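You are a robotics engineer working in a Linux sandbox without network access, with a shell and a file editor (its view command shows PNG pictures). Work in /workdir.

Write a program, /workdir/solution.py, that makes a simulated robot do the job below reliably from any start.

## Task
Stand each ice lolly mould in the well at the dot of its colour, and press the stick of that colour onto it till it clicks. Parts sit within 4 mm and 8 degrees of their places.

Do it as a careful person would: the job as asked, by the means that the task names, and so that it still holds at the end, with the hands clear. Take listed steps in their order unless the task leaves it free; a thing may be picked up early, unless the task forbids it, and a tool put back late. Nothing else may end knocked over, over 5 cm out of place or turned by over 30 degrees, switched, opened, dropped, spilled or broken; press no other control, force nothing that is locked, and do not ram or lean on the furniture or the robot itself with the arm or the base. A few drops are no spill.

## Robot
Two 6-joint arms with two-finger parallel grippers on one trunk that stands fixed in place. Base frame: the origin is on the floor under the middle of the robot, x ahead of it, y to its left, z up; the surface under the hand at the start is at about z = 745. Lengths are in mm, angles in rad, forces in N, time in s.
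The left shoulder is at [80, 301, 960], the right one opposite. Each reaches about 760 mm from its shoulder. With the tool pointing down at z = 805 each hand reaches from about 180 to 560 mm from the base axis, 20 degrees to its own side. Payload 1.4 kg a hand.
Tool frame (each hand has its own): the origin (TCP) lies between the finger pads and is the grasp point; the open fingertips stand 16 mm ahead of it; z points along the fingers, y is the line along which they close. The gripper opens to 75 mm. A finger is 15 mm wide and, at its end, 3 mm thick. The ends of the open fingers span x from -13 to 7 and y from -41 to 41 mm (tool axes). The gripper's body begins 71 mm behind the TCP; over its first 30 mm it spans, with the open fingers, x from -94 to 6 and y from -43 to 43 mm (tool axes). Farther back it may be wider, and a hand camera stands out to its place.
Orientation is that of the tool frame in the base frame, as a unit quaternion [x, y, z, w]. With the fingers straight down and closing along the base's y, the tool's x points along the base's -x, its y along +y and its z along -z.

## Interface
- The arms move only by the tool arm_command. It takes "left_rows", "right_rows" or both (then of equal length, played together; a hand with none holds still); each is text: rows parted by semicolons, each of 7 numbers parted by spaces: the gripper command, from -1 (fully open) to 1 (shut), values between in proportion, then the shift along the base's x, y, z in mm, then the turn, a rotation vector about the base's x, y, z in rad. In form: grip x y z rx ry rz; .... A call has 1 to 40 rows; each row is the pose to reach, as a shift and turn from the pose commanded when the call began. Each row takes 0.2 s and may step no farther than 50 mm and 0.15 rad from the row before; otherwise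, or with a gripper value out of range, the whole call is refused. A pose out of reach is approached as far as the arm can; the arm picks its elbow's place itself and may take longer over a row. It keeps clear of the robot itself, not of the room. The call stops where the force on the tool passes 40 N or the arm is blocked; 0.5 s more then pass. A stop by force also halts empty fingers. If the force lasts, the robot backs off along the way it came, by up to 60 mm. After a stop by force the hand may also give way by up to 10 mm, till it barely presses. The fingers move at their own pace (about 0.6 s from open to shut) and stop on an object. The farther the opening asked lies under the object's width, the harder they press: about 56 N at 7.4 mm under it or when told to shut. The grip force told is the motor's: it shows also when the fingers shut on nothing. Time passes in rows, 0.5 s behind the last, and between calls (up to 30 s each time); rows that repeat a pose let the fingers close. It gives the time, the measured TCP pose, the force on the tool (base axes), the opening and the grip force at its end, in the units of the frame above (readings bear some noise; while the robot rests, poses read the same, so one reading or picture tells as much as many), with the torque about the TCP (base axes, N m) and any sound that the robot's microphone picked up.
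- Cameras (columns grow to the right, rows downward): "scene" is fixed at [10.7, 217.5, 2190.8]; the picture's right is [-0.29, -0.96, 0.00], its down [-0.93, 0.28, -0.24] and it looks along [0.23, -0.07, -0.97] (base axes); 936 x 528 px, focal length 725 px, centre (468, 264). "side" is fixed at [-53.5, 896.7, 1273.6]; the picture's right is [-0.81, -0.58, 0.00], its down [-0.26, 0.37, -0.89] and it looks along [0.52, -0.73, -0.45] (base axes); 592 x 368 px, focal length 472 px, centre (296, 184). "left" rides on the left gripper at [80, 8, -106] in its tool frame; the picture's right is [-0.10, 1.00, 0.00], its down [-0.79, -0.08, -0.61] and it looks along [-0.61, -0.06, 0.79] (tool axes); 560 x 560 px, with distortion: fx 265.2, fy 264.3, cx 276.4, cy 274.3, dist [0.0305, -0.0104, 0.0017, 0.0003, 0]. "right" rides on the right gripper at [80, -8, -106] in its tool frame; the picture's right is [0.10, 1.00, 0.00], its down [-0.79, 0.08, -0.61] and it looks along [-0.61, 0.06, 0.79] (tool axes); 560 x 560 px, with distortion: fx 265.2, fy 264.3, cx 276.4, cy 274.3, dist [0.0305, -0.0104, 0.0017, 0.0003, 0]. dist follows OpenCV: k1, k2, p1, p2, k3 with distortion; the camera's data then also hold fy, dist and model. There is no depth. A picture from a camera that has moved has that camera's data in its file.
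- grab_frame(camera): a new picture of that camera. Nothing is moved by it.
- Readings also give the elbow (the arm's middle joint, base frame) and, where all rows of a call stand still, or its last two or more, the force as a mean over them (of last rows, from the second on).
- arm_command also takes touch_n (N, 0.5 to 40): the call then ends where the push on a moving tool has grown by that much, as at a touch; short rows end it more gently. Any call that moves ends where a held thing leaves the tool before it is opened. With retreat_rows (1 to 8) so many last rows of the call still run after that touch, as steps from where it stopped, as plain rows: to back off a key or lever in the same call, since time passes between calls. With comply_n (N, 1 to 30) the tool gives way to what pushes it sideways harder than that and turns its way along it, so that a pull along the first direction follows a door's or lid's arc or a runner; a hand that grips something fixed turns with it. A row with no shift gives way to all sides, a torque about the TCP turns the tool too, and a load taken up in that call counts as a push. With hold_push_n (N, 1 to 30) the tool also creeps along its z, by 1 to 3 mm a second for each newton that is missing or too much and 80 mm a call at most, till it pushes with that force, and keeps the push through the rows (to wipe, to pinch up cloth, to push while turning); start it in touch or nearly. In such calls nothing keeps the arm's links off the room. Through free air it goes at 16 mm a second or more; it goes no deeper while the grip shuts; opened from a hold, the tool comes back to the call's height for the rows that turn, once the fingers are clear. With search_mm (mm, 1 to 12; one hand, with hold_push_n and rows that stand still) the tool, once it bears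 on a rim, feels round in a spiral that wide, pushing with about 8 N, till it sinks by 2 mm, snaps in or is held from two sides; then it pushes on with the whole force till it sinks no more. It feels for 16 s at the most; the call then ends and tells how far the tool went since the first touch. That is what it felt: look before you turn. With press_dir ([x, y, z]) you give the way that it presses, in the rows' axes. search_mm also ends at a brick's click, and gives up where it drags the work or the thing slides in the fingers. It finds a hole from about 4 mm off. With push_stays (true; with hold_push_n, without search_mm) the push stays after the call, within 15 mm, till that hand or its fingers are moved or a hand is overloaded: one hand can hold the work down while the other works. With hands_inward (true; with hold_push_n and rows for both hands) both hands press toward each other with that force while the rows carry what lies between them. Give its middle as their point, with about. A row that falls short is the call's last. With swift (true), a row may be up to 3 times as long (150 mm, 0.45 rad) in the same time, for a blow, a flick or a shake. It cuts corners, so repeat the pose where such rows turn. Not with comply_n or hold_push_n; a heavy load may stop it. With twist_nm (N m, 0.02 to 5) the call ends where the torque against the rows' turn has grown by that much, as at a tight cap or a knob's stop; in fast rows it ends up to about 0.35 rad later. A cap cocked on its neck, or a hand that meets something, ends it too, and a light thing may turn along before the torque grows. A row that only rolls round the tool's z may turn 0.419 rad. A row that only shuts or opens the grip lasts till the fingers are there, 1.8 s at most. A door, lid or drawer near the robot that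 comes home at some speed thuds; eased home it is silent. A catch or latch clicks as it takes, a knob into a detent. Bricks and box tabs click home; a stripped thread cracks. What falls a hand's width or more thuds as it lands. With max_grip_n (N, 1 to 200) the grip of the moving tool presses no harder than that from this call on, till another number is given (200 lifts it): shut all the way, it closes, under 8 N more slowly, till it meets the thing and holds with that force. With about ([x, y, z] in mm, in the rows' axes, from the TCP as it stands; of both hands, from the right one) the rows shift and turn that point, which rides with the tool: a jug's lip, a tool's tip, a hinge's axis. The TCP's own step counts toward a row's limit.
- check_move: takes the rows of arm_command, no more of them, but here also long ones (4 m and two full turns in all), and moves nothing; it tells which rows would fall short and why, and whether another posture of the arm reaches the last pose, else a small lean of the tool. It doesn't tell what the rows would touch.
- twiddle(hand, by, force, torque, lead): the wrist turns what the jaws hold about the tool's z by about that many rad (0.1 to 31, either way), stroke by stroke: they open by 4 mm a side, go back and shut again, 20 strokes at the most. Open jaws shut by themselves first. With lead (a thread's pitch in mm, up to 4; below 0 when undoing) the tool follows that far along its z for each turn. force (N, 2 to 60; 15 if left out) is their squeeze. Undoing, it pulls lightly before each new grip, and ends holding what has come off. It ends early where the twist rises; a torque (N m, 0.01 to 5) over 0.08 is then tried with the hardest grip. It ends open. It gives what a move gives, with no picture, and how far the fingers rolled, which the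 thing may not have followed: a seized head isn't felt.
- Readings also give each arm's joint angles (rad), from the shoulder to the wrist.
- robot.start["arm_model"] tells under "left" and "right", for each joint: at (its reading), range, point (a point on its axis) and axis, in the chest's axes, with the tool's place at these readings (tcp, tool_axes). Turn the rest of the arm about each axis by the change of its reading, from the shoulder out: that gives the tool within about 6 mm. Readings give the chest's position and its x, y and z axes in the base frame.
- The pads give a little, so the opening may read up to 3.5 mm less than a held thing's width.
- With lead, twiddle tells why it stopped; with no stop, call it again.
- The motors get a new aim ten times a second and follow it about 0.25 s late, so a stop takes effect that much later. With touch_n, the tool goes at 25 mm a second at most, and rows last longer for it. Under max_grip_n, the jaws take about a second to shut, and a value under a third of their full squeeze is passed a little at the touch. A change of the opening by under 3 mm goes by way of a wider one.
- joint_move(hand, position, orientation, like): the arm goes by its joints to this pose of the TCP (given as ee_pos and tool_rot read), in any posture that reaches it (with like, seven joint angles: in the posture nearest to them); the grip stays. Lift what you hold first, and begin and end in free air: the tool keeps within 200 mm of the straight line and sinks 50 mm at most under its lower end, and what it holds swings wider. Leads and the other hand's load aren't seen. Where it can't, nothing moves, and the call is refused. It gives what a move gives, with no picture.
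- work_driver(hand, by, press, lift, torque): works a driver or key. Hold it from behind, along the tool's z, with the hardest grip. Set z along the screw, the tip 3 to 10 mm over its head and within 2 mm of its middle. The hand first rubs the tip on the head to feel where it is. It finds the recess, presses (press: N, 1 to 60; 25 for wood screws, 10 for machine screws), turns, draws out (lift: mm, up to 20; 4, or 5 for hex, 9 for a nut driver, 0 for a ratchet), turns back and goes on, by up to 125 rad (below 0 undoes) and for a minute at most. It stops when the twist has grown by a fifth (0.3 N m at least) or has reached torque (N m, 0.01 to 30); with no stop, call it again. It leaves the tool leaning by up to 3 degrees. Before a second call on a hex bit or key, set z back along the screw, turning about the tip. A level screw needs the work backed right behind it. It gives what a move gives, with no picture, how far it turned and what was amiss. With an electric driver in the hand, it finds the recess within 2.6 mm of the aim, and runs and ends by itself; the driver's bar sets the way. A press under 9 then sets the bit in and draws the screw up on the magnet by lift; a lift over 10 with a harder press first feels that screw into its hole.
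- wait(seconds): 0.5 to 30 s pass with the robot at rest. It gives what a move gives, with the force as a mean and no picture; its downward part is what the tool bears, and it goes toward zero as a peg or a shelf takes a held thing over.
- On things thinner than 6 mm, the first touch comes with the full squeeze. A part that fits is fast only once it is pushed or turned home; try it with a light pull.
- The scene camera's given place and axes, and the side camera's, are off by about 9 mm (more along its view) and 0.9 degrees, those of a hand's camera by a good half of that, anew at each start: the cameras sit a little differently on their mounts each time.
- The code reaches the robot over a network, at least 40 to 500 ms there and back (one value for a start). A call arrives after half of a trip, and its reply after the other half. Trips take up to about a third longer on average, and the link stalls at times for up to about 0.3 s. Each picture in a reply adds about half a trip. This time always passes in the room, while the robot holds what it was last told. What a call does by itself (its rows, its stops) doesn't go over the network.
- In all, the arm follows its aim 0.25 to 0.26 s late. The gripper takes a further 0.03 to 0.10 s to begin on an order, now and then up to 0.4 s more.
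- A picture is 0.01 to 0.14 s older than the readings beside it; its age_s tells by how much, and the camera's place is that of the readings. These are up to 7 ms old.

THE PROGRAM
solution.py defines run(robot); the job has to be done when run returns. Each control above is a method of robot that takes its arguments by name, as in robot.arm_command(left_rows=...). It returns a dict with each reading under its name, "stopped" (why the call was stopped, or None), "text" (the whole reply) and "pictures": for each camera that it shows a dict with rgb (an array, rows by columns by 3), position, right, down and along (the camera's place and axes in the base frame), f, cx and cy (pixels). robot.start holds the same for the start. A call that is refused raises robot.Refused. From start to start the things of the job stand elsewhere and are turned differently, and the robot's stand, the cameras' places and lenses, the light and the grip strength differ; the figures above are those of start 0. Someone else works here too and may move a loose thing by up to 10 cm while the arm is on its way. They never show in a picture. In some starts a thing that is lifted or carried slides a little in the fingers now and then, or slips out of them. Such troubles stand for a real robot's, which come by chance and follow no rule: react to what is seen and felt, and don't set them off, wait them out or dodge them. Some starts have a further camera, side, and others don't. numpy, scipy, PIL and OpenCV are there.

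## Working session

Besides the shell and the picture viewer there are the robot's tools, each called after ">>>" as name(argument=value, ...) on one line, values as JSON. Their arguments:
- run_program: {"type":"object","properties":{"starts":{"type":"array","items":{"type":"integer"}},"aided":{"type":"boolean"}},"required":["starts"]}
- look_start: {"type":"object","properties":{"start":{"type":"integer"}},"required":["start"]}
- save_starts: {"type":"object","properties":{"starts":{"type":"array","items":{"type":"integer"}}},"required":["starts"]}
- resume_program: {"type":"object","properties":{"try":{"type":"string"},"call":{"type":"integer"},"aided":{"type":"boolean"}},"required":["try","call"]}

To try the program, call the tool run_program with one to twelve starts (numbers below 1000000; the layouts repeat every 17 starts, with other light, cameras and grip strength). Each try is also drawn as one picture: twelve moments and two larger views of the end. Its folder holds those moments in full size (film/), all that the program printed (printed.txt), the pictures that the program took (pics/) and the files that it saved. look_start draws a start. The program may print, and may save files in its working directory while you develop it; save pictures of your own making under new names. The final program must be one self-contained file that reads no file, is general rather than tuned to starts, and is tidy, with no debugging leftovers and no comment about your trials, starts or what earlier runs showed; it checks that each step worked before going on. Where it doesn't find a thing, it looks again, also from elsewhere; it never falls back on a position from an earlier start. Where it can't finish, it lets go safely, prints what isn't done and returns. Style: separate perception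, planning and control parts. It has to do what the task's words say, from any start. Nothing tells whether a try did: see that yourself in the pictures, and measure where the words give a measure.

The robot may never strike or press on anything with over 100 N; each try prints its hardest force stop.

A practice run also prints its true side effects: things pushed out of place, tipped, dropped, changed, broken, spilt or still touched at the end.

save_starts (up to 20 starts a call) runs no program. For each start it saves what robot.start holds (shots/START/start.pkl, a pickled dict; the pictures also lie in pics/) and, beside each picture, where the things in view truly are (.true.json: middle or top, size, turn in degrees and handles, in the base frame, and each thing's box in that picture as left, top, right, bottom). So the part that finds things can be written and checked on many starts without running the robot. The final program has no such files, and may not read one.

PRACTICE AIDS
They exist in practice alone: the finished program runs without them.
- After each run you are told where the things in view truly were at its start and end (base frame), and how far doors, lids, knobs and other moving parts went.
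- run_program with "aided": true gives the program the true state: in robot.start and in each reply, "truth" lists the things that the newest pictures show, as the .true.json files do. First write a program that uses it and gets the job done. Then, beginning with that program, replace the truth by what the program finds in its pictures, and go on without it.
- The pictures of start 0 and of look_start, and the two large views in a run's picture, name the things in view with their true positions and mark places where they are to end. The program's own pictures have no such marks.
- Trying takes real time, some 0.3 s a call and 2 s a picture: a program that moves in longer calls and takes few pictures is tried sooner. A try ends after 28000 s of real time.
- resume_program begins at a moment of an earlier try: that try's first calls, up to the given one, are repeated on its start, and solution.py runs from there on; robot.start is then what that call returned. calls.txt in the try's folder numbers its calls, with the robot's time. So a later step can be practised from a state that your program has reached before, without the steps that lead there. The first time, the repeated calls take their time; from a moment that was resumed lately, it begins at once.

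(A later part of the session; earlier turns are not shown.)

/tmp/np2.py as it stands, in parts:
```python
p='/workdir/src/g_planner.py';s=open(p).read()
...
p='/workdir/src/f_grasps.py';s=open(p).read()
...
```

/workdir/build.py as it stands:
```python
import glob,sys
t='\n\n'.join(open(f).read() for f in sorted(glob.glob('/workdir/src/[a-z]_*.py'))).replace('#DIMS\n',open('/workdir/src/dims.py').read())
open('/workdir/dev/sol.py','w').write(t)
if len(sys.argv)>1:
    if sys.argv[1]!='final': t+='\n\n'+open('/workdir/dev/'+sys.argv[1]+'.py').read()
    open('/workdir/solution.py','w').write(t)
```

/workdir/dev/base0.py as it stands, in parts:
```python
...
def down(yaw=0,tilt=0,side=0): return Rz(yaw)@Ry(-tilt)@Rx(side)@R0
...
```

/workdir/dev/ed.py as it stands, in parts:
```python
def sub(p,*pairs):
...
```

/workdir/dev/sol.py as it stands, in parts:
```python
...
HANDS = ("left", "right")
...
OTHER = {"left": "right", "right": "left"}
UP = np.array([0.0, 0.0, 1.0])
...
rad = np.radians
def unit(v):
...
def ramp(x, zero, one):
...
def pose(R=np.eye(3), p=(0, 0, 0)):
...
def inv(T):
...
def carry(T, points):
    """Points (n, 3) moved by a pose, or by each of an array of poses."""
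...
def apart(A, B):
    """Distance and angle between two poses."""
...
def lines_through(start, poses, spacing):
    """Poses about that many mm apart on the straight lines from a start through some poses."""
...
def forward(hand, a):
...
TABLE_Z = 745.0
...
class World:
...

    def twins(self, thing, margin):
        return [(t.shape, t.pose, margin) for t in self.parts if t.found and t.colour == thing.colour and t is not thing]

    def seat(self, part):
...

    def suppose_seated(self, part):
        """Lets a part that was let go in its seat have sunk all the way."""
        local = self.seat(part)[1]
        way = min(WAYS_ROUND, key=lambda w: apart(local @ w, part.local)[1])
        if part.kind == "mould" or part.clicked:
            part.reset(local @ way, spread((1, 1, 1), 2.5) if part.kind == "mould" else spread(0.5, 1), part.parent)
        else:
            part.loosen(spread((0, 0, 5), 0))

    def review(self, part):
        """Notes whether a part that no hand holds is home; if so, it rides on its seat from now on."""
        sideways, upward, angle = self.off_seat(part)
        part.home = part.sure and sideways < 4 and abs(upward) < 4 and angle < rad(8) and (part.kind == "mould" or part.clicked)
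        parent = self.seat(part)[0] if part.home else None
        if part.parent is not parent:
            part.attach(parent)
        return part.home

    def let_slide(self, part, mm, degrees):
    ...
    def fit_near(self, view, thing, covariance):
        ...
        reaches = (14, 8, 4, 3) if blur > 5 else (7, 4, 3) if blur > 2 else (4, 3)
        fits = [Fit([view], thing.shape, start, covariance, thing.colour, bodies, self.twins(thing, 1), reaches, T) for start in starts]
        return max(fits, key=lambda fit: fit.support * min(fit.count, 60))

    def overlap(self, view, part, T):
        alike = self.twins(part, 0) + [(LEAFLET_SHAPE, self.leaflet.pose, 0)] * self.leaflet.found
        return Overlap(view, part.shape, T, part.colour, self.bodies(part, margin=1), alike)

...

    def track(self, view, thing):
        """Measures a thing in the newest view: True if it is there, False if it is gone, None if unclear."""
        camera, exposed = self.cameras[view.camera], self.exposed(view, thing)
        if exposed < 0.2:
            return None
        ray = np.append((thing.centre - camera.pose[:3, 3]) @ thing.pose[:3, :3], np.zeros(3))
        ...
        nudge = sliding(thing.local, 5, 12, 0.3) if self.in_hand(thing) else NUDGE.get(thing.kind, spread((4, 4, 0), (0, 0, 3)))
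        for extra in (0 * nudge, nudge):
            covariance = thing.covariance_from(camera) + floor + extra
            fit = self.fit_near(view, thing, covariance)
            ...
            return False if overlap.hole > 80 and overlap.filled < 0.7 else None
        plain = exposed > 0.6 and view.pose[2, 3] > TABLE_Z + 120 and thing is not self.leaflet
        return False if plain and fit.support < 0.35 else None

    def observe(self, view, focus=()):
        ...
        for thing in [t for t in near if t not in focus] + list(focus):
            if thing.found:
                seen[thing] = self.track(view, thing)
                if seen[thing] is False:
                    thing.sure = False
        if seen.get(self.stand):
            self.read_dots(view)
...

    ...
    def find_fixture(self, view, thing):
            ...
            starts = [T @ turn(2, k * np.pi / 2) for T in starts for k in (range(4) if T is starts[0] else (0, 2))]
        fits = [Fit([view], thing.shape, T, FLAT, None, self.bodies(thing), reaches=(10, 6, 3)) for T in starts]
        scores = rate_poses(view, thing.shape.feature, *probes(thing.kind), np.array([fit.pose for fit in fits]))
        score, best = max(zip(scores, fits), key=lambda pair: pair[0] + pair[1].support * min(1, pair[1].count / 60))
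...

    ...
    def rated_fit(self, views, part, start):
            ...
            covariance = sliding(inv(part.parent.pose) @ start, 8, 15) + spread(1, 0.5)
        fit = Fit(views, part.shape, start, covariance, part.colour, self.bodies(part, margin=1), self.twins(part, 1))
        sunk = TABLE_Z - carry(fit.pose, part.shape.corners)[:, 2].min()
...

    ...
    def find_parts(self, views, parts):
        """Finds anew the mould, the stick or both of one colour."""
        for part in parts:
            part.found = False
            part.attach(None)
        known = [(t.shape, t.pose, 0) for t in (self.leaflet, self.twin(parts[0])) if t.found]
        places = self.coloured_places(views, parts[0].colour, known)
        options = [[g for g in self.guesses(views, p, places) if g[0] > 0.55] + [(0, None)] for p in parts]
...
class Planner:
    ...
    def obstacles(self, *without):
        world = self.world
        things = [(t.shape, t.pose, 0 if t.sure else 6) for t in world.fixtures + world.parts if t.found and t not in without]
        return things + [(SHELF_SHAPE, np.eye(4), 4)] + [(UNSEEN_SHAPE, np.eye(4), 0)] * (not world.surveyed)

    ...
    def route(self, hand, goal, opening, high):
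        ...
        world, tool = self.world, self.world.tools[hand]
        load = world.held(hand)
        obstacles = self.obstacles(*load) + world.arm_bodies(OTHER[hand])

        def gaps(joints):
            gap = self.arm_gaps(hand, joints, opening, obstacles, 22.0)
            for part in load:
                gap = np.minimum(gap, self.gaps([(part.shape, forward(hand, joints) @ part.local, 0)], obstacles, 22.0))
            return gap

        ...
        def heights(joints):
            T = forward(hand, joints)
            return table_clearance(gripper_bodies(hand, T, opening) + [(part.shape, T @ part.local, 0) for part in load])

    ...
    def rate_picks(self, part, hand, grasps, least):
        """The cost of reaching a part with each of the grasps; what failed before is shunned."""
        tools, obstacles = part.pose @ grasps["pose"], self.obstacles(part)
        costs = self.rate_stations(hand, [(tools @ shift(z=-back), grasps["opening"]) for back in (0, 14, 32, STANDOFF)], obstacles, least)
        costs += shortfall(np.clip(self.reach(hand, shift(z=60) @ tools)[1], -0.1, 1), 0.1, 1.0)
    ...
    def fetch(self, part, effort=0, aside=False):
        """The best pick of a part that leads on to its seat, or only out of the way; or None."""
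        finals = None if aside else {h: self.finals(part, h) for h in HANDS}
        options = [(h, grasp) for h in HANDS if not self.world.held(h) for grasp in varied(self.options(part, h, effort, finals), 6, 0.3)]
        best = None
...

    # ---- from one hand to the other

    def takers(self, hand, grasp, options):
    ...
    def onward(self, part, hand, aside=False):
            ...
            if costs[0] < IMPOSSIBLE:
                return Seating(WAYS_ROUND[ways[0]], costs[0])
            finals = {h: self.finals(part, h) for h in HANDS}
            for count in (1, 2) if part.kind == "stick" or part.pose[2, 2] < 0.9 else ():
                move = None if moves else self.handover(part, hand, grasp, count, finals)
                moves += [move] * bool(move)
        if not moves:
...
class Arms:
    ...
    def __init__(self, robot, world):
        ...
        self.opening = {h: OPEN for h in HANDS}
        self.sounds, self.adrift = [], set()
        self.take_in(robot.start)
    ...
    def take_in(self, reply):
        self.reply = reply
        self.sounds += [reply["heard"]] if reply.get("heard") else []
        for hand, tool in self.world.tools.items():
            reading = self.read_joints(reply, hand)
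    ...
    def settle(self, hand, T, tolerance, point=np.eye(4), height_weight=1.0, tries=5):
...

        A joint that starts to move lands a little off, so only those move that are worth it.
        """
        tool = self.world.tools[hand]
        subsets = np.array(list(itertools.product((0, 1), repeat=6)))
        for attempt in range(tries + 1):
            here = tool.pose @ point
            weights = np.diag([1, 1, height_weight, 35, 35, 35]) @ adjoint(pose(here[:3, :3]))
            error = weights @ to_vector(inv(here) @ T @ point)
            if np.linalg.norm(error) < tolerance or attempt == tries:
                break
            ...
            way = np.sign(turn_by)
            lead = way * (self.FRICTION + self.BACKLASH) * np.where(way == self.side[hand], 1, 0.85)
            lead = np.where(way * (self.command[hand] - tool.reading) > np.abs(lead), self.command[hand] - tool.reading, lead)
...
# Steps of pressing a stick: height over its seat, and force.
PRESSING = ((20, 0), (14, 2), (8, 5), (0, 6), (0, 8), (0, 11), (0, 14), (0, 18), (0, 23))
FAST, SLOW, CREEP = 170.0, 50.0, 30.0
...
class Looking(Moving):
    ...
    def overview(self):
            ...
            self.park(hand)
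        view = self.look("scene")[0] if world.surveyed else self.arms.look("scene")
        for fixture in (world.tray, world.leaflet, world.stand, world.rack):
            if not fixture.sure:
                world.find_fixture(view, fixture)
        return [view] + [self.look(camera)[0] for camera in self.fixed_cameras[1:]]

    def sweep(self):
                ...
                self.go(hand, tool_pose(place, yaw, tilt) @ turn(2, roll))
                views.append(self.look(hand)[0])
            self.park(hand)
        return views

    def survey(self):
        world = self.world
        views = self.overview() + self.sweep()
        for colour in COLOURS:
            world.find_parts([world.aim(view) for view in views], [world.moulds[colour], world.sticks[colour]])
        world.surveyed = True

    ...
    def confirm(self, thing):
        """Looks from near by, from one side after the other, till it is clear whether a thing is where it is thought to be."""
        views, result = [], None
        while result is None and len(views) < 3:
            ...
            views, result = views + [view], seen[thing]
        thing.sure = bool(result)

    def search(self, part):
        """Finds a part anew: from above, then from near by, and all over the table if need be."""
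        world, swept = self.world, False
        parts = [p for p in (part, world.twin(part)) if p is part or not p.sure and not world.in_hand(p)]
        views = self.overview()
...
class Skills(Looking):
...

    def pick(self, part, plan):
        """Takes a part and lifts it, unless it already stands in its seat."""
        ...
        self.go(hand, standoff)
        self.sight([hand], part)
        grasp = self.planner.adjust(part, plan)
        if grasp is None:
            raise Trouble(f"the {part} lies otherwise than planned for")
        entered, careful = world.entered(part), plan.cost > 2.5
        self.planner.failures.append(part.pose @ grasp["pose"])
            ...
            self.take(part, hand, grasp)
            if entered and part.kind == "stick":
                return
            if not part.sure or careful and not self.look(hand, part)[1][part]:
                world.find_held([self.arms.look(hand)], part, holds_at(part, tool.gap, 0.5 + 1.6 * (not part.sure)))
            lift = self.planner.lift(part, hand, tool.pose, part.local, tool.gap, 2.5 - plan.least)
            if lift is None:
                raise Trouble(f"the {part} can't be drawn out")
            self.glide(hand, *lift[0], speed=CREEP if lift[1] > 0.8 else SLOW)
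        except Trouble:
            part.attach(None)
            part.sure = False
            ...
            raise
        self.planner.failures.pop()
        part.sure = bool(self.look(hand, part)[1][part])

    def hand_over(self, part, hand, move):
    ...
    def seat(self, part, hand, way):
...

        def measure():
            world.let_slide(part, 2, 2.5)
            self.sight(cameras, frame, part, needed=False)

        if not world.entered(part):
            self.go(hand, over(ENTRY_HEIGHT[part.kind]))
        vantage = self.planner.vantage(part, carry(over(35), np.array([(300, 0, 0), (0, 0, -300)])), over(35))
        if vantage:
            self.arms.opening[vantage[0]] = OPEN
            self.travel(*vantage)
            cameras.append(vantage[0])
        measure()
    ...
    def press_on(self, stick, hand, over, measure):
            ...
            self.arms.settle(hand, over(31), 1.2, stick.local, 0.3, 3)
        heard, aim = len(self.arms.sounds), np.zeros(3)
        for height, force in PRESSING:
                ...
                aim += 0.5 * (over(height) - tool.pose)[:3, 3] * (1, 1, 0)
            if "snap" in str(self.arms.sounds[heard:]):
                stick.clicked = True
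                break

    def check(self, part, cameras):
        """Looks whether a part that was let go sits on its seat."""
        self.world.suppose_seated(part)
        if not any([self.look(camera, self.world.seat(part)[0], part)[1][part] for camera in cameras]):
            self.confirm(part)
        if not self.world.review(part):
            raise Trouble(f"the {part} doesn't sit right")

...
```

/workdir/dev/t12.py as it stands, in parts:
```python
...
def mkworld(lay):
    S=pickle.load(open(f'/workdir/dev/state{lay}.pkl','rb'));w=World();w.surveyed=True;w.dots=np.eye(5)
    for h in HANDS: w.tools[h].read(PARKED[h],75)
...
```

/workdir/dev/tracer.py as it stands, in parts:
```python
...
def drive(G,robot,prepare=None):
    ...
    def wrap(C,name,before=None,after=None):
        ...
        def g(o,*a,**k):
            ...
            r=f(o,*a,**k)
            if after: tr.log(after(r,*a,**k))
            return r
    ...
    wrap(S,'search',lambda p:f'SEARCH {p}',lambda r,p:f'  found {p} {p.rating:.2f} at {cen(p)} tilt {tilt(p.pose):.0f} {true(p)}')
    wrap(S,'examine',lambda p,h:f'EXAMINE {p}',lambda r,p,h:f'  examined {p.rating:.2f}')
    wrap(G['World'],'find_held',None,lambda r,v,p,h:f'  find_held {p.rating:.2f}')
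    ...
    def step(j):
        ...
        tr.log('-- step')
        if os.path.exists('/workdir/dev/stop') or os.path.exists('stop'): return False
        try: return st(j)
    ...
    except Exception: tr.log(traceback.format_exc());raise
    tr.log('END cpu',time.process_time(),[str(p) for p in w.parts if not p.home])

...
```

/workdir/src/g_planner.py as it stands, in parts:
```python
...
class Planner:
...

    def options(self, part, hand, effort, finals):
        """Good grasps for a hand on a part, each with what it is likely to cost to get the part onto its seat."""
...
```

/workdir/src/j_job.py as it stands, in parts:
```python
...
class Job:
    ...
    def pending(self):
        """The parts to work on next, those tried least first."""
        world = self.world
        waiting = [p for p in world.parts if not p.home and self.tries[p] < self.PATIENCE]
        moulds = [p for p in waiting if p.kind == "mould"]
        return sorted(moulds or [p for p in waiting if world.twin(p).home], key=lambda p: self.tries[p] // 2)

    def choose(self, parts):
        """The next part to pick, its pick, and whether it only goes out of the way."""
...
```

```bash
cd /workdir; cat dev/ed.py; sed -n 1,84p src/a_geometry.py; cat src/dims.py; grep -n "class Shape" -A60 src/b_shapes.py | head -120
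```

```text
def sub(p,*pairs):
    p='/workdir/src/'+p.replace('.py','')+'.py';s=open(p).read()
    for a,b in zip(pairs[::2],pairs[1::2]):
        assert s.count(a)==1,(s.count(a),a)
        s=s.replace(a,b)
    open(p,'w').write(s)
"""Fills an ice lolly stand: each mould into its well, each stick pressed onto its mould.

Parts of the program: geometry, shapes, perception, planning, control, the job.
Lengths are in mm, angles in rad, poses are 4x4 matrices in the base frame.
"""
import itertools
from collections import namedtuple
from functools import cached_property, lru_cache

import cv2
import numpy as np
from scipy.linalg import block_diag
from scipy.sparse.csgraph import shortest_path
from scipy.spatial import ConvexHull
from scipy.spatial.transform import Rotation

# ======================================================================================
# Geometry: poses and the kinematics of the arms
# ======================================================================================

HANDS = ("left", "right")
SIDE = {"left": 1.0, "right": -1.0}
OTHER = {"left": "right", "right": "left"}
UP = np.array([0.0, 0.0, 1.0])
POINT_DOWN = np.diag([-1.0, 1.0, -1.0])
JOINT_AXES = (2, 1, 1, 1, 0, 2)
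JOINT_LOW = np.array([-2.58, -1.535, -1.27, -3.106, -1.535, -2.059])
JOINT_HIGH = np.array([2.58, 2.059, 1.483, -0.035, 1.535, 2.059])
UPPER_ARM, FOREARM = 264.0, float(np.hypot(245, 60))
rad = np.radians


def unit(v):
    return v / (np.linalg.norm(v, axis=-1, keepdims=True) + 1e-12)


def ramp(x, zero, one):
    return np.clip((x - zero) / (one - zero), 0, 1)


def pose(R=np.eye(3), p=(0, 0, 0)):
    R, p = np.asarray(R), np.asarray(p, float)
    T = np.zeros(np.broadcast_shapes(R.shape[:-2], p.shape[:-1]) + (4, 4))
    T[..., :3, :3], T[..., :3, 3], T[..., 3, 3] = R, p, 1
    return T


def shift(x=0.0, y=0.0, z=0.0):
    return pose(p=(x, y, z))


def turn(axis, angle):
    """Pose that turns about coordinate axis 0, 1 or 2; the angle may be an array."""
    angle = np.asarray(angle, float)
    T = np.zeros(angle.shape + (4, 4))
    i, j = (axis + 1) % 3, (axis + 2) % 3
    T[..., axis, axis] = T[..., 3, 3] = 1
    T[..., i, i] = T[..., j, j] = np.cos(angle)
    T[..., j, i] = np.sin(angle)
    T[..., i, j] = -T[..., j, i]
    return T


def inv(T):
    R = np.swapaxes(T[..., :3, :3], -1, -2)
    return pose(R, -(R @ T[..., :3, 3:])[..., 0])


def carry(T, points):
    """Points (n, 3) moved by a pose, or by each of an array of poses."""
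    return points @ np.swapaxes(T[..., :3, :3], -1, -2) + T[..., None, :3, 3]


def from_vector(v):
    """Pose from six numbers: a shift and a rotation vector."""
    return pose(cv2.Rodrigues(np.array(v[3:], float))[0], v[:3])


def to_vector(T):
    return np.concatenate([T[..., :3, 3], Rotation.from_matrix(T[..., :3, :3]).as_rotvec()], -1)


def adjoint(T):
    """Matrix that rewrites a small motion given in the frame T in T's parent frame."""
MOULD = dict(x=27.0, y=41.0, r=7.6, height=72.0, foot_x=19.5, foot_y=33.5, foot_r=6.0, wall=2.4)
STICK = dict(x=29.1, y=42.9, r=8.6, flange=2.75, plug_x=21.7, plug_y=34.8, plug_r=5.3, plug=6.0, chamfer=1.5,
             blade_x=3.6, blade_y=11.85, blade=54.6, point=3.9, point_y=7.7,
             grip_x=10.6, grip_y=23.5, neck_y=18.7, grip_r=2.4, grip=36.5, ear_r=4.2, ear_y=8.6, ear_z=34.5)
STAND = dict(x=248.0, y=83.7, r=17.3, base=5.6, floor=10.0, plate=10.0, height=36.0, pitch=46.1, well_x=31.5, well_y=45.6, well_r=11.8,
             wall=3.8, dot_y=-31.6, dot_r=6.6)
TRAY = dict(x=189.5, y=220.3, r=16.5, rim=9.0, flare=0.3)
RACK = dict(x=190.0, y=221.5, r=18.0, rim=10.0, flare=1.0, row=50.0, deck=46.0, front=76.0, back=76.0, height=60.0, hole_r=7.0)
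LEAFLET = dict(x=420.0, y=149.0, height=265.0)
53:class Shape:
54-    """Blocks, with points on the edges that a picture can show.
55-
56-    A block's outline counts where nothing of the same shape lies behind it. A loop is a line
57-    on a face that looks up: (corners, feature, +1 if the feature is inside else -1).
58-    """
59-
60-    def __init__(self, blocks, feature, spacing, loops=(), outlined=None):
61-        self.blocks, self.feature, self.spacing = blocks, feature, spacing
62-        self.corners = np.vstack([b.corners for b in blocks])
63-        self.low, self.high = self.corners.min(0), self.corners.max(0)
64-        self.centre = (self.low + self.high) / 2
65-        self.radius = np.linalg.norm(self.corners - self.centre, axis=1).max()
66-        rows, features = [], []
67-        for block in blocks if outlined is None else outlined:
68-            index = blocks.index(block) if block in blocks else len(blocks)
69-            for a, b, n1, n2 in block.edges:
70-                for p in points_along(a, b, spacing):
71-                    rows.append([*p, *unit(b - a), *n1, *n2, *unit(n1 + n2), index])
72-                    features.append(feature)
73-        for corners, loop_feature, sense in loops:
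74-            for a, b in zip(corners, np.roll(corners, -1, 0)):
75-                along = unit(b - a)
76-                for p in points_along(a, b, spacing):
77-                    rows.append([*p, *along, *UP, *UP, *(sense * np.cross(along, UP)), -1])
78-                    features.append(loop_feature)
79-        rows = np.array(rows).reshape(-1, 16)
80-        self.points, self.tangents, self.face1, self.face2, self.outward = np.split(rows[:, :15], 5, 1)
81-        self.owner, self.features = rows[:, 15].astype(int), np.array(features)
82-
83-    def exact_distance(self, points):
84-        points = points.astype(np.float32)
85-        return np.min([(b.planes[:, :3].astype(np.float32) @ points.T + b.planes[:, 3:].astype(np.float32)).max(0) for b in self.blocks], 0)
86-
87-    @cached_property
88-    def field(self):
89-        """A grid of distances to the surface, with its first corner and its cell size."""
90-        cell = max(1.0, float(np.prod(self.high - self.low + 30) / 1e6) ** (1 / 3))
91-        axes = [np.arange(a - 15, b + 15 + cell, cell) for a, b in zip(self.low, self.high)]
92-        layers = np.stack(np.meshgrid(*axes, indexing="ij", copy=False), -1, dtype=np.float32)
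93-        grid = np.array([self.exact_distance(layer.reshape(-1, 3)) for layer in layers]).reshape(layers.shape[:3])
94-        return grid, layers[0, 0, 0].copy(), cell
95-
96-    def distance(self, points):
97-        grid, corner, cell = self.field
98-        index, beyond = 0, 0
99-        for axis, size in enumerate(grid.shape):
100-            place = (points[..., axis] - corner[axis]) / cell
101-            inside = np.clip(place, 0, size - 1)
102-            index, beyond = index * size + (inside + 0.5).astype(np.int32), beyond + (place - inside) ** 2
103-        near = grid.ravel()[index]
104-        return np.where(beyond > 0, np.sqrt(near ** 2 + cell ** 2 * beyond), near)
105-
106-    @cached_property
107-    def cloud(self):
108-        """Points all over the surface, about as far apart as the edge points are."""
109-        points = []
110-        for block in self.blocks:
111-            for a, b, c in block.triangles:
112-                n = int(max(np.linalg.norm(u - v) for u, v in ((a, b), (b, c), (c, a))) / self.spacing * 2) + 1
113-                i, j = np.triu_indices(n + 1)
```

```bash
cd /workdir; cat > /tmp/e1.py <<'E'
import sys
sys.path.insert(0,'/workdir/dev')
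from ed import sub
sub('e_world',
'''    def twins(self, thing, margin):
        return [(t.shape, t.pose, margin) for t in self.parts if t.found and t.colour == thing.colour and t is not thing]
''','''    def twins(self, thing, T, margin):
        """The other part of a thing's colour; a stick that is clicked on goes with its mould to the pose T."""
        twins = [t for t in self.parts if t.found and t.colour == thing.colour and t is not thing]
        return [(t.shape, T @ t.local if t.parent is thing else t.pose, margin) for t in twins]

    def riders(self, part):
        return [p for p in self.parts if p.parent is part]
''',
'''        part.home = part.sure and sideways < 4 and abs(upward) < 4 and angle < rad(8) and (part.kind == "mould" or part.clicked)
        parent = self.seat(part)[0] if part.home else None
        if part.parent is not parent:
            part.attach(parent)
        return part.home
''','''        part.home = part.sure and sideways < 4 and abs(upward) < 4 and angle < rad(8) and (part.kind == "mould" or part.clicked)
        parent = self.seat(part)[0] if part.home else None
        if part.parent is not parent:
            part.attach(parent)
        return part.home
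''',
'bodies, self.twins(thing, 1), reaches, T)','bodies, self.twins(thing, T, 1), reaches, T)',
'alike = self.twins(part, 0) +','alike = self.twins(part, T, 0) +',
'self.bodies(part, margin=1), self.twins(part, 1))','self.bodies(part, margin=1), self.twins(part, start, 1))',
'''    def track(self, view, thing):
        """Measures a thing in the newest view: True if it is there, False if it is gone, None if unclear."""
        camera, exposed = self.cameras[view.camera], self.exposed(view, thing)
        if exposed < 0.2:
''','''    def track(self, view, thing, least_exposed=0.2):
        """Measures a thing in the newest view: True if it is there, False if it is gone, None if unclear."""
        camera, exposed = self.cameras[view.camera], self.exposed(view, thing)
        if exposed < least_exposed:
''',
'''        for extra in (0 * nudge, nudge):
''','''        for extra in (0 * nudge, nudge)[:1 if thing.home else 2]:
''',
'''        plain = exposed > 0.6 and view.pose[2, 3] > TABLE_Z + 120 and thing is not self.leaflet
        return False if plain and fit.support < 0.35 else None
''','''        plain = exposed > 0.6 and view.pose[2, 3] > TABLE_Z + 120
        return False if thing is not self.leaflet and exposed > 0.3 and fit.support < (0.35 if plain else 0.2) else None
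''',
'''                seen[thing] = self.track(view, thing)
                if seen[thing] is False:
                    thing.sure = False
''','''                seen[thing] = self.track(view, thing, 0.1 if thing in focus else 0.2)
                if seen[thing] is False or seen[thing] and (thing.home or thing in self.fixtures):
                    thing.sure = seen[thing]
''',
'''        for part in parts:
            part.found = False
            part.attach(None)
        known = [(t.shape, t.pose, 0) for t in (self.leaflet, self.twin(parts[0])) if t.found]
''','''        for part in parts:
            part.found = part.home = False
            part.attach(None)
        known = [(t.shape, t.pose, 0) for t in (self.leaflet, self.twin(parts[0])) if t.found and t.parent is not parts[0]]
''')
sub('g_planner',
'''        things = [(t.shape, t.pose, 0 if t.sure else 6) for t in world.fixtures + world.parts if t.found and t not in without]
        return things + [(SHELF''','''        things = [t for t in world.fixtures + world.parts if t.found and t not in without and t.parent not in without]
        return [(t.shape, t.pose, 0 if t.sure else 6) for t in things] + [(SHELF''',
'''        load = world.held(hand)
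        obstacles = self.obstacles(*load) + world.arm_bodies(OTHER[hand])
''','''        obstacles = self.obstacles(*world.held(hand)) + world.arm_bodies(OTHER[hand])
        load = [(p.shape, inv(tool.pose) @ p.pose) for part in world.held(hand) for p in (part, *world.riders(part))]
''',
'''            for part in load:
                gap = np.minimum(gap, self.gaps([(part.shape, forward(hand, joints) @ part.local, 0)], obstacles, 22.0))
''','''            for shape, local in load:
                gap = np.minimum(gap, self.gaps([(shape, forward(hand, joints) @ local, 0)], obstacles, 22.0))
''',
'[(part.shape, T @ part.local, 0) for part in load])','[(shape, T @ local, 0) for shape, local in load])',
'''        tools, obstacles = part.pose @ grasps["pose"], self.obstacles(part)
''','''        tools, obstacles = part.pose @ grasps["pose"], self.obstacles(part) + [(p.shape, p.pose, 0) for p in self.world.riders(part)]
''',
'''        finals = None if aside else {h: self.finals(part, h) for h in HANDS}
        options = [''','''        stays = part.kind == "stick" and self.world.entered(part)
        finals = None if aside else {h: self.finals(part, h)[:0 if stays else None] for h in HANDS}
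        options = [''',
'''                return Seating(WAYS_ROUND[ways[0]], costs[0])
            finals =''','''                return Seating(WAYS_ROUND[ways[0]], costs[0])
        if self.world.entered(part):
            return None
        if not aside:
            finals =''',
'''    # ---- from one hand to the other
''','''    def way_down(self, part, hand):
        """The tool pose straight under the present one at which a held part or the gripper comes to rest on something."""
        tool = self.world.tools[hand]
        poses = pose(p=np.outer(np.arange(0, 400, 2), -UP)) @ tool.pose
        gaps = self.gaps(gripper_bodies(hand, poses, tool.gap) + [(part.shape, poses @ part.local, 0)], self.obstacles(part))
        return poses[np.argmax((gaps < 1) | (self.reach(hand, poses)[1] < 0.02))]

    # ---- from one hand to the other
''')
sub('h_control',
'''        A joint that starts to move lands a little off, so only those move that are worth it.
        """
        tool = self.world.tools[hand]
''','''        A joint that starts to move lands a little off, so only those move that are worth it.
        A nearly straight arm follows small commands poorly, so it is nudged more timidly.
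        """
        tool = self.world.tools[hand]
        straight = ramp(tool.joints[2], -0.45, -0.8)
''',
'if np.linalg.norm(error) < tolerance or attempt == tries:','if np.linalg.norm(error) < tolerance + 1.7 * straight or attempt == tries:',
'np.where(way == self.side[hand], 1, 0.85)','np.where(way == self.side[hand], 1, 0.85 - 0.7 * straight)')
E
python3 /tmp/e1.py; grep -n "lift" dev/*.py | cut -c1-150 | head; cat dev/t12.py
```

```text
dev/sol.py:1647:    def lift(self, part, hand, T, local, width, slack=0.0):
dev/sol.py:1717:            lift = self.lift(part, hand, part.pose @ grasp["pose"], inv(grasp["pose"]), grasp["width"], 0.5 - LEAST_GAPS[effort])
dev/sol.py:1718:            if lift and (best is None or grasp["cost"] + lift[1] < best.cost):
dev/sol.py:1719:                best = Pick(hand, grasp, grasp["cost"] + lift[1], LEAST_GAPS[effort])
dev/sol.py:2197:        """Takes a part and lifts it, unless it already stands in its seat."""
dev/sol.py:2215:            lift = self.planner.lift(part, hand, tool.pose, part.local, tool.gap, 2.5 - plan.least)
dev/sol.py:2216:            if lift is None:
dev/sol.py:2218:            self.glide(hand, *lift[0], speed=CREEP if lift[1] > 0.8 else SLOW)
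dev/t13.py:14:            s+=f' | {h[0]} picks {len(pk)}/{len(P.picks(t,h,-1))} lifts {sum(P.lift(t,h,t.pose@g["pose"],g["width"]) is not None for g i
dev/t15.py:5:    T=s.pose@x['pose'];print(x['cost'],np.degrees(np.arccos(-T[2,2])),P.reach('left',pose(p=np.outer([0,30,64,72],s.pose[:3,2]))@T)[1],P.
from viz import *
def mkworld(lay):
    S=pickle.load(open(f'/workdir/dev/state{lay}.pkl','rb'));w=World();w.surveyed=True;w.dots=np.eye(5)
    for h in HANDS: w.tools[h].read(PARKED[h],75)
    for t in w.fixtures+w.parts: t.reset(S[str(t)],spread(1,1));t.found=t.sure=True
    return w
def desc(g):
    q=g['genes'];return 'h%d m%.0f'%(g['hold'],np.degrees(np.hypot(q[8],q[9])))
def simulate(w,P,t,p,aside=False):
    s=''
    for rep in range(3):
        h,g=p.hand,p.grasp;s+=f'{h[0]} {desc(g)} c{p.cost:.0f}';T=shift(z=74)@t.pose@g['pose']
        for k in range(4):
            w.tools[h].read(inverse(h,T)[0],g['width']-1);t.reset(inv(g['held']),spread(1,1),w.tools[h]);m=P.onward(t,h,aside);w.tools[h].read(PARKED[h],75)
            if m is None: return s+' STUCK'
            if isinstance(m,Seating): return s+f' S{m.cost:.0f}'
            if isinstance(m,Laying): t.reset(m.place,spread(1,1));s+=f' L{m.place[:2,3].round()} ';break
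            h,g=OTHER[h],m.grasp;T=m.meeting@g['held'];s+=f' H{m.cost:.0f}'
        if aside: return s
        p=P.fetch(t)
        if not p: return s+' NONE'
    return s+' LOOP'
if __name__=='__main__':
  for lay in map(int,sys.argv[1:]):
    w=mkworld(lay);P=Planner(w);out=[];T0=time.time()
    for m in w.moulds.values():
        for t in P.in_the_way(m):
            p=P.fetch(t,0,True) or P.fetch(t,1,True);out.append(f'aside {t} '+(simulate(w,P,t,p,True) if p else 'NONE'))
    for group in (w.moulds,w.sticks):
        todo=list(group.values())
        while todo:
            for e,t in itertools.product((0,1,2),todo):
                p=P.fetch(t,e)
                if p: break
            s=simulate(w,P,t,p) if p else 'NONE'
            if t.kind=='stick' or 'L' in s or 'N' in s or p.cost>5: out.append(f"{t.colour[0]}{t.kind[0]}{'!'*e}:{s}")
            todo.remove(t);f,l=w.seat(t);t.reset(l,spread(1,1),f)
    print(lay,' | '.join(out),f'{time.time()-T0:.0f}s',flush=True)
```

```bash
cd /workdir; export OMP_NUM_THREADS=1 OPENBLAS_NUM_THREADS=1; cat > /tmp/e2.py <<'E'
import sys
sys.path.insert(0,'/workdir/dev')
from ed import sub
s=open('/workdir/src/g_planner.py').read()
a=s.index('    def lift(self');b=s.index('    def options(self')
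s=s[:a]+'''    def lift(self, part, hand, T, local, width, slack=0.0, thorough=False):
        """Tool poses from T on that draw a held part out from where it lies, and their cost; or None.

        The genes are two shifts and turns about the TCP, and how far the way up then leans back toward the arm.
        The farther the part has come, the more room it wants. A part that is plugged into something goes straight out.
        """
        place, obstacles = T @ local, self.obstacles(part)
        axis = carry(place, np.outer(np.linspace(part.shape.low[2] + 8, part.shape.centre[2], 30), UP))
        around = [(shape, U, margin) for shape, U, margin in obstacles if place[2, 2] < 0.9 or shape.distance(carry(inv(U), axis)).min() > 0.5]
        plugged = len(around) < len(obstacles)
        way = 74 * (place[:3, 2] if plugged else UP)
        first_gap = min(2.0, self.gaps([(part.shape, place[None], 0)], around)[0])

        def legs(genes, counts):
            found = [np.broadcast_to(T, (len(genes), 1, 4, 4))]
            rise = np.c_[way - np.outer(np.abs(genes[:, 12]), unit(T[:3, 2] * (1, 1, 0))), np.zeros((len(genes), 3))]
            for move, count in zip((genes[:, :6], genes[:, 6:12], rise), counts):
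                v, start = move[:, None] * np.linspace(0, 1, count + 1)[1:, None], found[-1][:, -1:]
                turned = Rotation.from_rotvec(v[..., 3:].reshape(-1, 3)).as_matrix().reshape(-1, count, 3, 3)
                found.append(pose(turned @ start[..., :3, :3], start[..., :3, 3] + v[..., :3]))
            return np.concatenate(found[1:], 1)

        def cost_of(genes):
            tools = legs(genes, (6, 6, 14))
            joints, room = self.reach(hand, tools[:, 1::2])
            part_gaps = self.gaps([(part.shape, tools.reshape(-1, 4, 4) @ local, 0)], around, 7.0).reshape(len(genes), -1)
            gaps = self.arm_gaps(hand, joints.reshape(-1, 6), width, obstacles, 5.0).reshape(len(genes), -1)
            come = np.linalg.norm(carry(tools @ local - place, part.shape.centre[None])[..., 0, :], axis=-1)
            tight = np.maximum(np.minimum(first_gap + 0.25 * come, 7) - part_gaps, 0) ** 2
            faults = (np.maximum(first_gap - 1 - slack - part_gaps, 0).sum(1) + np.maximum(-slack - gaps, 0).sum(1)
                      + 200 * np.maximum(0.01 - room, 0).sum(1))
            return (barrier(-faults, 0) + 0.1 * tight.max(1) + 0.2 * tight.mean(1) + shortfall(np.maximum(gaps, 0), 5, 3).mean(1)
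                    + shortfall(np.maximum(room.min(1), 0), 0.12, 1) + np.linalg.norm(genes / LIFT_STEP, axis=1) / 10)

        genes = np.outer((0,) if plugged else (0, 20, 45), np.eye(13)[12])
        costs = cost_of(genes)
        for count, rounds, enough in ((3, 5, 0.8), (6, 14, 1.6 if thorough else IMPOSSIBLE)):
            if costs.min() > enough and not plugged:
                tried = 2 * LIFT_STEP * self.random.normal(size=(30 * count, 13)) * (self.random.random((30 * count, 13)) < 0.5)
                genes = np.vstack([genes, tried + 9 * np.eye(13)[2]])
                genes, costs = climb(self.random, genes[np.argsort(cost_of(genes))[:count]], cost_of, LIFT_STEP, rounds, 10)
        return (legs(genes[[costs.argmin()]], (1, 1, 1))[0], costs.min()) if costs.min() < IMPOSSIBLE else None

'''+s[b:]
open('/workdir/src/g_planner.py','w').write(s)
E
python3 /tmp/e2.py; python3 build.py; cat > dev/t31.py <<'E'
from t12 import *
for lay in map(int,sys.argv[1:]):
    w=mkworld(lay);P=Planner(w);out=[];T0=time.time()
    for group in (w.moulds,w.sticks):
        todo=list(group.values())
        while todo:
            for e,t in itertools.product((0,1,2),todo):
                p=P.fetch(t,e) if group is w.sticks else 1
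                if p: break
            if p and group is w.sticks:
                g=p.grasp;T=t.pose@g['pose'];t1=time.time();L=P.lift(t,p.hand,T,inv(g['pose']),g['width'],2.5-p.least,True)
                if L is None: out.append(t.colour[0]+':nolift')
                elif t.pose[2,2]<.9:
                    pl=lines_through(T,list(L[0]),1)@inv(g['pose']);gp=P.gaps([(t.shape,pl,0)],P.obstacles(t));come=np.linalg.norm(carry(pl-t.pose,t.shape.centre[None])[:,0],axis=1)
                    if L[1]>.8: out.append(f'{t.colour[0]}{"!"*e}: c{L[1]:.1f} gap{gp[come>8].min():.1f}/{gp[come>20].min():.1f} {time.time()-t1:.1f}s')
            todo.remove(t);f,l=w.seat(t);t.reset(l,spread(1,1),f)
    print(lay,' | '.join(out),f'{time.time()-T0:.0f}s',flush=True)
E
cd dev; (python3 t31.py 2 4 6 8 10 12 14 0 > /tmp/o1 2>&1 & python3 t31.py 1 3 5 7 9 11 13 16 >/tmp/o2 2>&1; wait); cat /tmp/o1 /tmp/o2
```

```text
2  14s
4  12s
6  12s
8 b!!: c1.1 gap3.0/7.2 1.6s 17s
10  13s
12 y!!: c2.0 gap2.6/2.6 1.3s 27s
14  13s
0  13s
1  16s
3  12s
5  15s
7  12s
9  11s
11 r: c0.9 gap1.3/4.0 0.4s 10s
13 b: c2.2 gap2.9/2.9 1.7s 18s
16  13s
```

```bash
cd /workdir; export OMP_NUM_THREADS=1 OPENBLAS_NUM_THREADS=1; cat > /tmp/e3.py <<'E'
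import sys
sys.path.insert(0,'/workdir/dev')
from ed import sub
sub('h_control',
'self.sounds, self.adrift = [], set()','self.snaps, self.adrift = 0, set()',
'''        self.sounds += [reply["heard"]] if reply.get("heard") else []
''','''        self.snaps += "snap" in str(reply.get("heard"))
''')
sub('i_skills',
'(0, 18), (0, 23))','(0, 18), (0, 23), (0, 29))',
'''        view = self.look("scene")[0] if world.surveyed else self.arms.look("scene")
        for fixture in (world.tray, world.leaflet, world.stand, world.rack):
            if not fixture.sure:
                world.find_fixture(view, fixture)
        return [view] + [self.look(camera)[0] for camera in self.fixed_cameras[1:]]
''','''        view, seen = self.look("scene") if world.stand.found else (self.arms.look("scene"), {})
        for fixture in world.fixtures:
            fixture.sure = bool(seen.get(fixture))
        world.find_fixtures(view)
        views = [view] + [self.look(camera)[0] for camera in self.fixed_cameras[1:]]
        for fixture in world.fixtures:
            fixture.sure = fixture.found
        return views
''',
'''                views.append(self.look(hand)[0])
            self.park(hand)
''','''                views.append(self.look(hand)[0])
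                self.world.find_fixtures(views[-1], only_unknown=True)
            self.park(hand)
''',
'''        views = self.overview() + self.sweep()
        for colour''','''        views = self.overview() + self.sweep()
        if not world.stand.found:
            raise Trouble("the stand isn't found")
        for colour''',
'''        """Looks from near by, from one side after the other, till it is clear whether a thing is where it is thought to be."""
''','''        """Looks from near by, from one side after the other: True if a thing is there, False if it is gone, None if unclear."""
''',
'''        thing.sure = bool(result)

''','''        return result

    def recheck(self, mould):
        """Looks again at a mould that was home, and at the stand, which may have been moved with it."""
        for part in (mould, *self.world.riders(mould)):
            part.sure = True
        if self.confirm(mould) is False:
            self.overview()
            mould.sure = self.confirm(mould) is not False
            self.world.review(mould)
        for stick in self.world.riders(mould):
            stick.sure = True

''',
'if p is part or not p.sure and not world.in_hand(p)]','if p is part or not (p.sure or p.home or world.in_hand(p))]',
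'''    def pick(self, part, plan):''','''    def set_down(self, part, hand):
        """Lets a part go right where it is, as low as it gets."""
        try:
            if not self.world.entered(part):
                self.glide(hand, self.planner.way_down(part, hand))
        finally:
            self.let_go(part, hand)
            part.sure = False

    def draw_out(self, part, hand, slack):
        """Lifts a part that was just taken; if a fixture has come up with it, it goes back down."""
        world, tool = self.world, self.world.tools[hand]
        start, lift = tool.pose, self.planner.lift(part, hand, tool.pose, part.local, tool.gap, slack, True)
        if lift is None:
            raise Trouble(f"the {part} can't be drawn out")
        self.glide(hand, *lift[0], speed=CREEP if lift[1] > 0.3 else SLOW)
        seen = self.look(hand, part)[1]
        part.sure = bool(seen[part])
        for fixture in world.fixtures:
            if seen.get(fixture) is False and fixture.shape.distance(carry(inv(fixture.pose) @ start @ part.local, part.shape.corners)).min() < 15:
                self.glide(hand, *lift[0][-2::-1], start, speed=CREEP)
                raise Trouble(f"the {part} has caught on the {fixture}")

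    def pick(self, part, plan):''',
'''        self.sight([hand], part)
        grasp = self.planner.adjust(part, plan)
''','''        known = [thing for thing in world.fixtures + world.parts if thing.sure]
        self.sight([hand], part)
        if not all(thing.sure for thing in known):
            raise Trouble("something has been moved")
        grasp = self.planner.adjust(part, plan)
''',
'''            if entered and part.kind == "stick":
                return
            if not part.sure or careful and not self.look(hand, part)[1][part]:
                world.find_held([self.arms.look(hand)], part, holds_at(part, tool.gap, 0.5 + 1.6 * (not part.sure)))
            lift = self.planner.lift(part, hand, tool.pose, part.local, tool.gap, 2.5 - plan.least)
            if lift is None:
                raise Trouble(f"the {part} can't be drawn out")
            self.glide(hand, *lift[0], speed=CREEP if lift[1] > 0.8 else SLOW)
        except Trouble:
''','''            if not part.sure or careful and not self.look(hand, part)[1][part]:
                world.find_held([self.arms.look(hand)], part, holds_at(part, tool.gap, 0.5 + 1.6 * (not part.sure)))
            if stays:
                part.sure = True
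            else:
                self.draw_out(part, hand, 2.5 - plan.least)
        except Trouble:
''',
'''        self.planner.failures.pop()
        part.sure = bool(self.look(hand, part)[1][part])
''','''        self.planner.failures.pop()
''',
'entered, careful = world.entered(part), plan.cost > 2.5','stays, careful = world.plugged_in(part), plan.cost > 2.5',
'''        measure()
        (self.stand_in_well if part.kind == "mould" else self.press_on)(part, hand, over, measure)
        self.let_go(part, hand, frame)
        self.check(part, cameras)
''','''        measure()
        snaps = self.arms.snaps
        try:
            (self.stand_in_well if part.kind == "mould" else self.press_on)(part, hand, over, measure)
        except Trouble:
            if self.arms.snaps == snaps:
                raise
        self.let_go(part, hand, frame)
        part.clicked = part.kind == "stick" and self.arms.snaps > snaps
        self.check(part, cameras)
''',
'heard, aim = len(self.arms.sounds), np.zeros(3)','snaps, aim = self.arms.snaps, np.zeros(3)',
'''            if "snap" in str(self.arms.sounds[heard:]):
                stick.clicked = True
                break
''','''            if self.arms.snaps > snaps:
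                break
''',
'''        self.world.suppose_seated(part)
        if not any([self.look(camera, self.world.seat(part)[0], part)[1][part] for camera in cameras]):
            self.confirm(part)
        if not self.world.review(part):
''','''        world = self.world
        world.suppose_seated(part)
        if not any([self.look(camera, world.seat(part)[0], part)[1][part] for camera in cameras]):
            part.sure = bool(self.confirm(part))
        if not part.clicked and not world.review(part):
''')
sub('g_planner',
'''        stays = part.kind == "stick" and self.world.entered(part)
        finals = None if aside else {h: self.finals(part, h)[:0 if stays else None] for h in HANDS}
''','''        finals = None if aside else {h: self.finals(part, h)[:0 if self.world.plugged_in(part) else None] for h in HANDS}
''')
sub('e_world',
'''    def suppose_seated(self, part):
        """Lets a part that was let go in its seat have sunk all the way."""
        local = self.seat(part)[1]
        way = min(WAYS_ROUND, key=lambda w: apart(local @ w, part.local)[1])
        if part.kind == "mould" or part.clicked:
            part.reset(local @ way, spread((1, 1, 1), 2.5) if part.kind == "mould" else spread(0.5, 1), part.parent)
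        else:
            part.loosen(spread((0, 0, 5), 0))
''','''    def plugged_in(self, part):
        """Whether a stick is so far in its mould that it would take the mould along."""
        return part.kind == "stick" and self.entered(part)

    def suppose_seated(self, part):
        """Lets a mould that was let go in its well have sunk all the way; a stick that has clicked is home for good."""
        frame, local = self.seat(part)
        local = min((local @ way for way in WAYS_ROUND), key=lambda T: apart(T, part.local)[1])
        if part.kind == "mould":
            part.reset(local, spread(1, 2.5), frame)
        elif part.clicked:
            part.reset(local, spread(0.5, 1), frame)
            frame.loosen(spread((0.8, 0.8, 0), 1.2))
            part.home = True
        else:
            part.loosen(spread((0, 0, 5), 0))
''',
''' and angle < rad(8) and (part.kind == "mould" or part.clicked)
''',''' and angle < rad(8) and part.kind == "mould"
''',
'''        """Notes whether a part that no hand holds is home; if so, it rides on its seat from now on."""''',
'''        """Notes whether a mould that no hand holds is home; if so, it rides on the stand from now on."""''',
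'''            self.track(view, thing)
        return thing.sure
''','''            self.track(view, thing)

    def find_fixtures(self, view, only_unknown=False):
        for fixture in (self.tray, self.leaflet, self.stand, self.rack):
            if not (fixture.found if only_unknown else fixture.sure):
                self.find_fixture(view, fixture)
''')
open('/workdir/src/j_job.py','w').write('''# ======================================================================================
# The job
# ======================================================================================


class Job:
    """First the moulds, then the sticks; after any trouble it looks again and plans anew."""

    PATIENCE, MOST_STEPS = 12, 200

    def __init__(self, robot):
        self.robot, self.skills = robot, Skills(robot)
        self.world, self.planner = self.skills.world, self.skills.planner
        self.tries, self.unfound = Counter(), set()
        self.part, self.aside, self.inspected = None, False, False

    def waiting(self):
        return [part for part in self.world.parts if not part.home and self.tries[part] < self.PATIENCE]

    def due(self):
        """The parts whose turn it is, those tried least first."""
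        moulds = [part for part in self.waiting() if part.kind == "mould"]
        return sorted(moulds or [part for part in self.waiting() if self.world.twin(part).home], key=lambda part: self.tries[part] // 2)

    def choose(self, parts):
        """The next part to pick, its pick, and whether it only goes out of the way."""
        for effort in range(len(LEAST_GAPS)):
            options = []
            for part in parts:
                blockers = self.planner.in_the_way(part)
                target, aside = (blockers[0], True) if blockers else (part, False)
                if not target.sure:
                    return target, None, aside
                pick = self.planner.fetch(target, effort, aside)
                if pick:
                    options.append((target, pick, aside))
                    if pick.cost < 9:
                        break
            if options:
                return min(options, key=lambda option: option[1].cost)
        self.tries[parts[0]] += 2
        return parts[0], None, False

    def search(self, part):
        self.part = part
        self.tries[part] += 1
        self.unfound.add(part)
        self.skills.search(part)
        self.unfound.remove(part)

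    def fetch_next(self):
        self.part, pick, self.aside = self.choose(self.due())
        self.inspected = False
        if pick:
            self.skills.pick(self.part, pick)
        else:
            self.search(self.part)

    def carry_on(self, part, hand):
        """The next step with a part that is in a hand."""
        skills, self.part = self.skills, part
        if self.tries[part] > self.PATIENCE + 2:
            return skills.set_down(part, hand)
        if not part.sure:
            return skills.examine(part, hand)
        move = self.planner.onward(part, hand, self.aside or self.tries[part] >= self.PATIENCE)
        if isinstance(move, Seating):
            skills.seat(part, hand, move.way)
        elif isinstance(move, Handover):
            skills.hand_over(part, hand, move)
        else:
            self.tries[part] += 1
            skills.lay(part, hand, move) if move else skills.set_down(part, hand)

    def step(self):
        """Does the next thing; False when nothing is left to do."""
        world, skills, self.part = self.world, self.skills, None
        for mould in world.moulds.values():
            if world.surveyed and not mould.home and not world.in_hand(mould):
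                world.review(mould)
        if not world.surveyed:
            skills.survey()
        elif any(fixture.found and not fixture.sure for fixture in world.fixtures):
            skills.overview()
        elif doubted := [part for part in world.parts if part.home and not part.sure]:
            skills.recheck(world.moulds[doubted[0].colour])
        elif held := [(part, hand) for hand in HANDS for part in world.held(hand)]:
            self.carry_on(*held[0])
        elif lost := [part for part in self.waiting() if not part.sure and part not in self.unfound]:
            self.search(lost[0])
        elif self.due():
            self.fetch_next()
        elif not self.inspected:
            self.inspected = True
            skills.confirm(world.stand)
        else:
            return False
        return True

    def attempt(self, action, *arguments):
        """Runs an action and gives its result; a trouble counts against the part in hand."""
        try:
            return action(*arguments)
        except (Trouble, self.robot.Refused) as trouble:
            print(f"Trouble: {trouble}")
            self.tries[self.part] += 1
            return True

    def run(self):
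        for _ in range(self.MOST_STEPS):
            if not self.attempt(self.step) or self.tries[None] > self.PATIENCE:
                break
        for hand in HANDS:
            for part in self.world.held(hand):
                self.attempt(self.skills.set_down, part, hand)
            self.attempt(self.skills.park, hand)
        undone = [str(part) for part in self.world.parts if not part.home]
        print("Not done: " + ", ".join(undone) if undone else "All five moulds stand in their wells, with their sticks clicked on.")


def run(robot):
    Job(robot).run()
''')
sub('a_geometry','from collections import namedtuple','from collections import Counter, namedtuple')
sub('e_world','''    def review(self, part):
        """Notes whether a mould that no hand holds is home; if so, it rides on the stand from now on."""
        sideways, upward, angle = self.off_seat(part)
        part.home = part.sure and sideways < 4 and abs(upward) < 4 and angle < rad(8) and part.kind == "mould"
        parent = self.seat(part)[0] if part.home else None
''','''    def review(self, part):
        """Notes whether a part that has not clicked and that no hand holds is home; if so, it rides on the stand from now on."""
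        sideways, upward, angle = self.off_seat(part)
        part.home = part.kind == "mould" and part.sure and sideways < 4 and abs(upward) < 4 and angle < rad(8)
        parent = self.stand if part.home else None
''')
E
python3 /tmp/e3.py; python3 build.py w_job; cd dev; python3 -c "import sol"; grep -n "rating" ../src/*.py | cut -c1-140
```

```text
../src/e_world.py:308:        """A part's pose fitted from a rough start, with a rating that is above 1 for a good fit."""
../src/e_world.py:317:        """Poses that a part may have at the given places, each with its rating, the best first."""
../src/e_world.py:367:            return sum(rating for rating, _ in choice) - 9 * (len(centres) == 2 and np.linalg.norm(centres[0] - centre
../src/e_world.py:369:        for part, (rating, fit) in zip(parts, max(itertools.product(*options), key=worth)):
../src/e_world.py:372:            part.found, part.sure, part.rating = fit is not None, rating > 1.03, rating
../src/e_world.py:380:        rating, fit = max(rated, key=lambda r: r[0] + 0.04 * (r is rated[0]))
../src/e_world.py:381:        part.sure, part.rating = rating > 0.98, rating
../src/e_world.py:382:        if rating > 0.7:
```

```bash
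cd /workdir; export OMP_NUM_THREADS=1 OPENBLAS_NUM_THREADS=1; cat > /tmp/e4.py <<'E'
import sys
sys.path.insert(0,'/workdir/dev')
from ed import sub
sub('e_world','''        fits = [Fit([view], thing.shape, T, FLAT, None, self.bodies(thing), reaches=(10, 6, 3)) for T in starts]
''','''        if thing.found:
            starts = [T for T in starts if apart(T, thing.pose)[1] < 1.2] + [thing.pose]
        fits = [Fit([view], thing.shape, T, FLAT, None, self.bodies(thing), reaches=(10, 6, 3)) for T in starts]
''')
s=open('/workdir/dev/tracer.py').read()
s=s.replace("if os.path.exists('/workdir/dev/stop') or os.path.exists('stop'): return False","if os.path.exists('/workdir/dev/stop') or os.path.exists('stop') or r.get('time_s',0)>1500: return False")
s=s.replace("tr.log('END cpu',time.process_time(),","import resource;tr.log('END cpu',round(time.process_time()),'rss',resource.getrusage(0).ru_maxrss//1024,")
s=s.replace("    wrap(S,'examine'","    wrap(S,'recheck',lambda p:f'RECHECK {p}',lambda r,p:f'  rechecked {p} {p.home}')\n    wrap(S,'set_down',lambda p,h:f'SETDOWN {p}')\n    wrap(G['World'],'find_fixture',None,lambda r,v,t:f'  FIXTURE {t} {t.sure} {t.centre}')\n    wrap(P,'lift',None,lambda r,*a:f'  lift {r and round(r[1],1)}' if len(a)>6 else None)\n    wrap(S,'examine'")
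s=s.replace("if after: tr.log(after(r,*a,**k))","if after and after(r,*a,**k): tr.log(after(r,*a,**k))")
open('/workdir/dev/tracer.py','w').write(s)
E
python3 /tmp/e4.py; python3 build.py w_job; cd dev; python3 -c "import sol"
```

```text
(no output)
```

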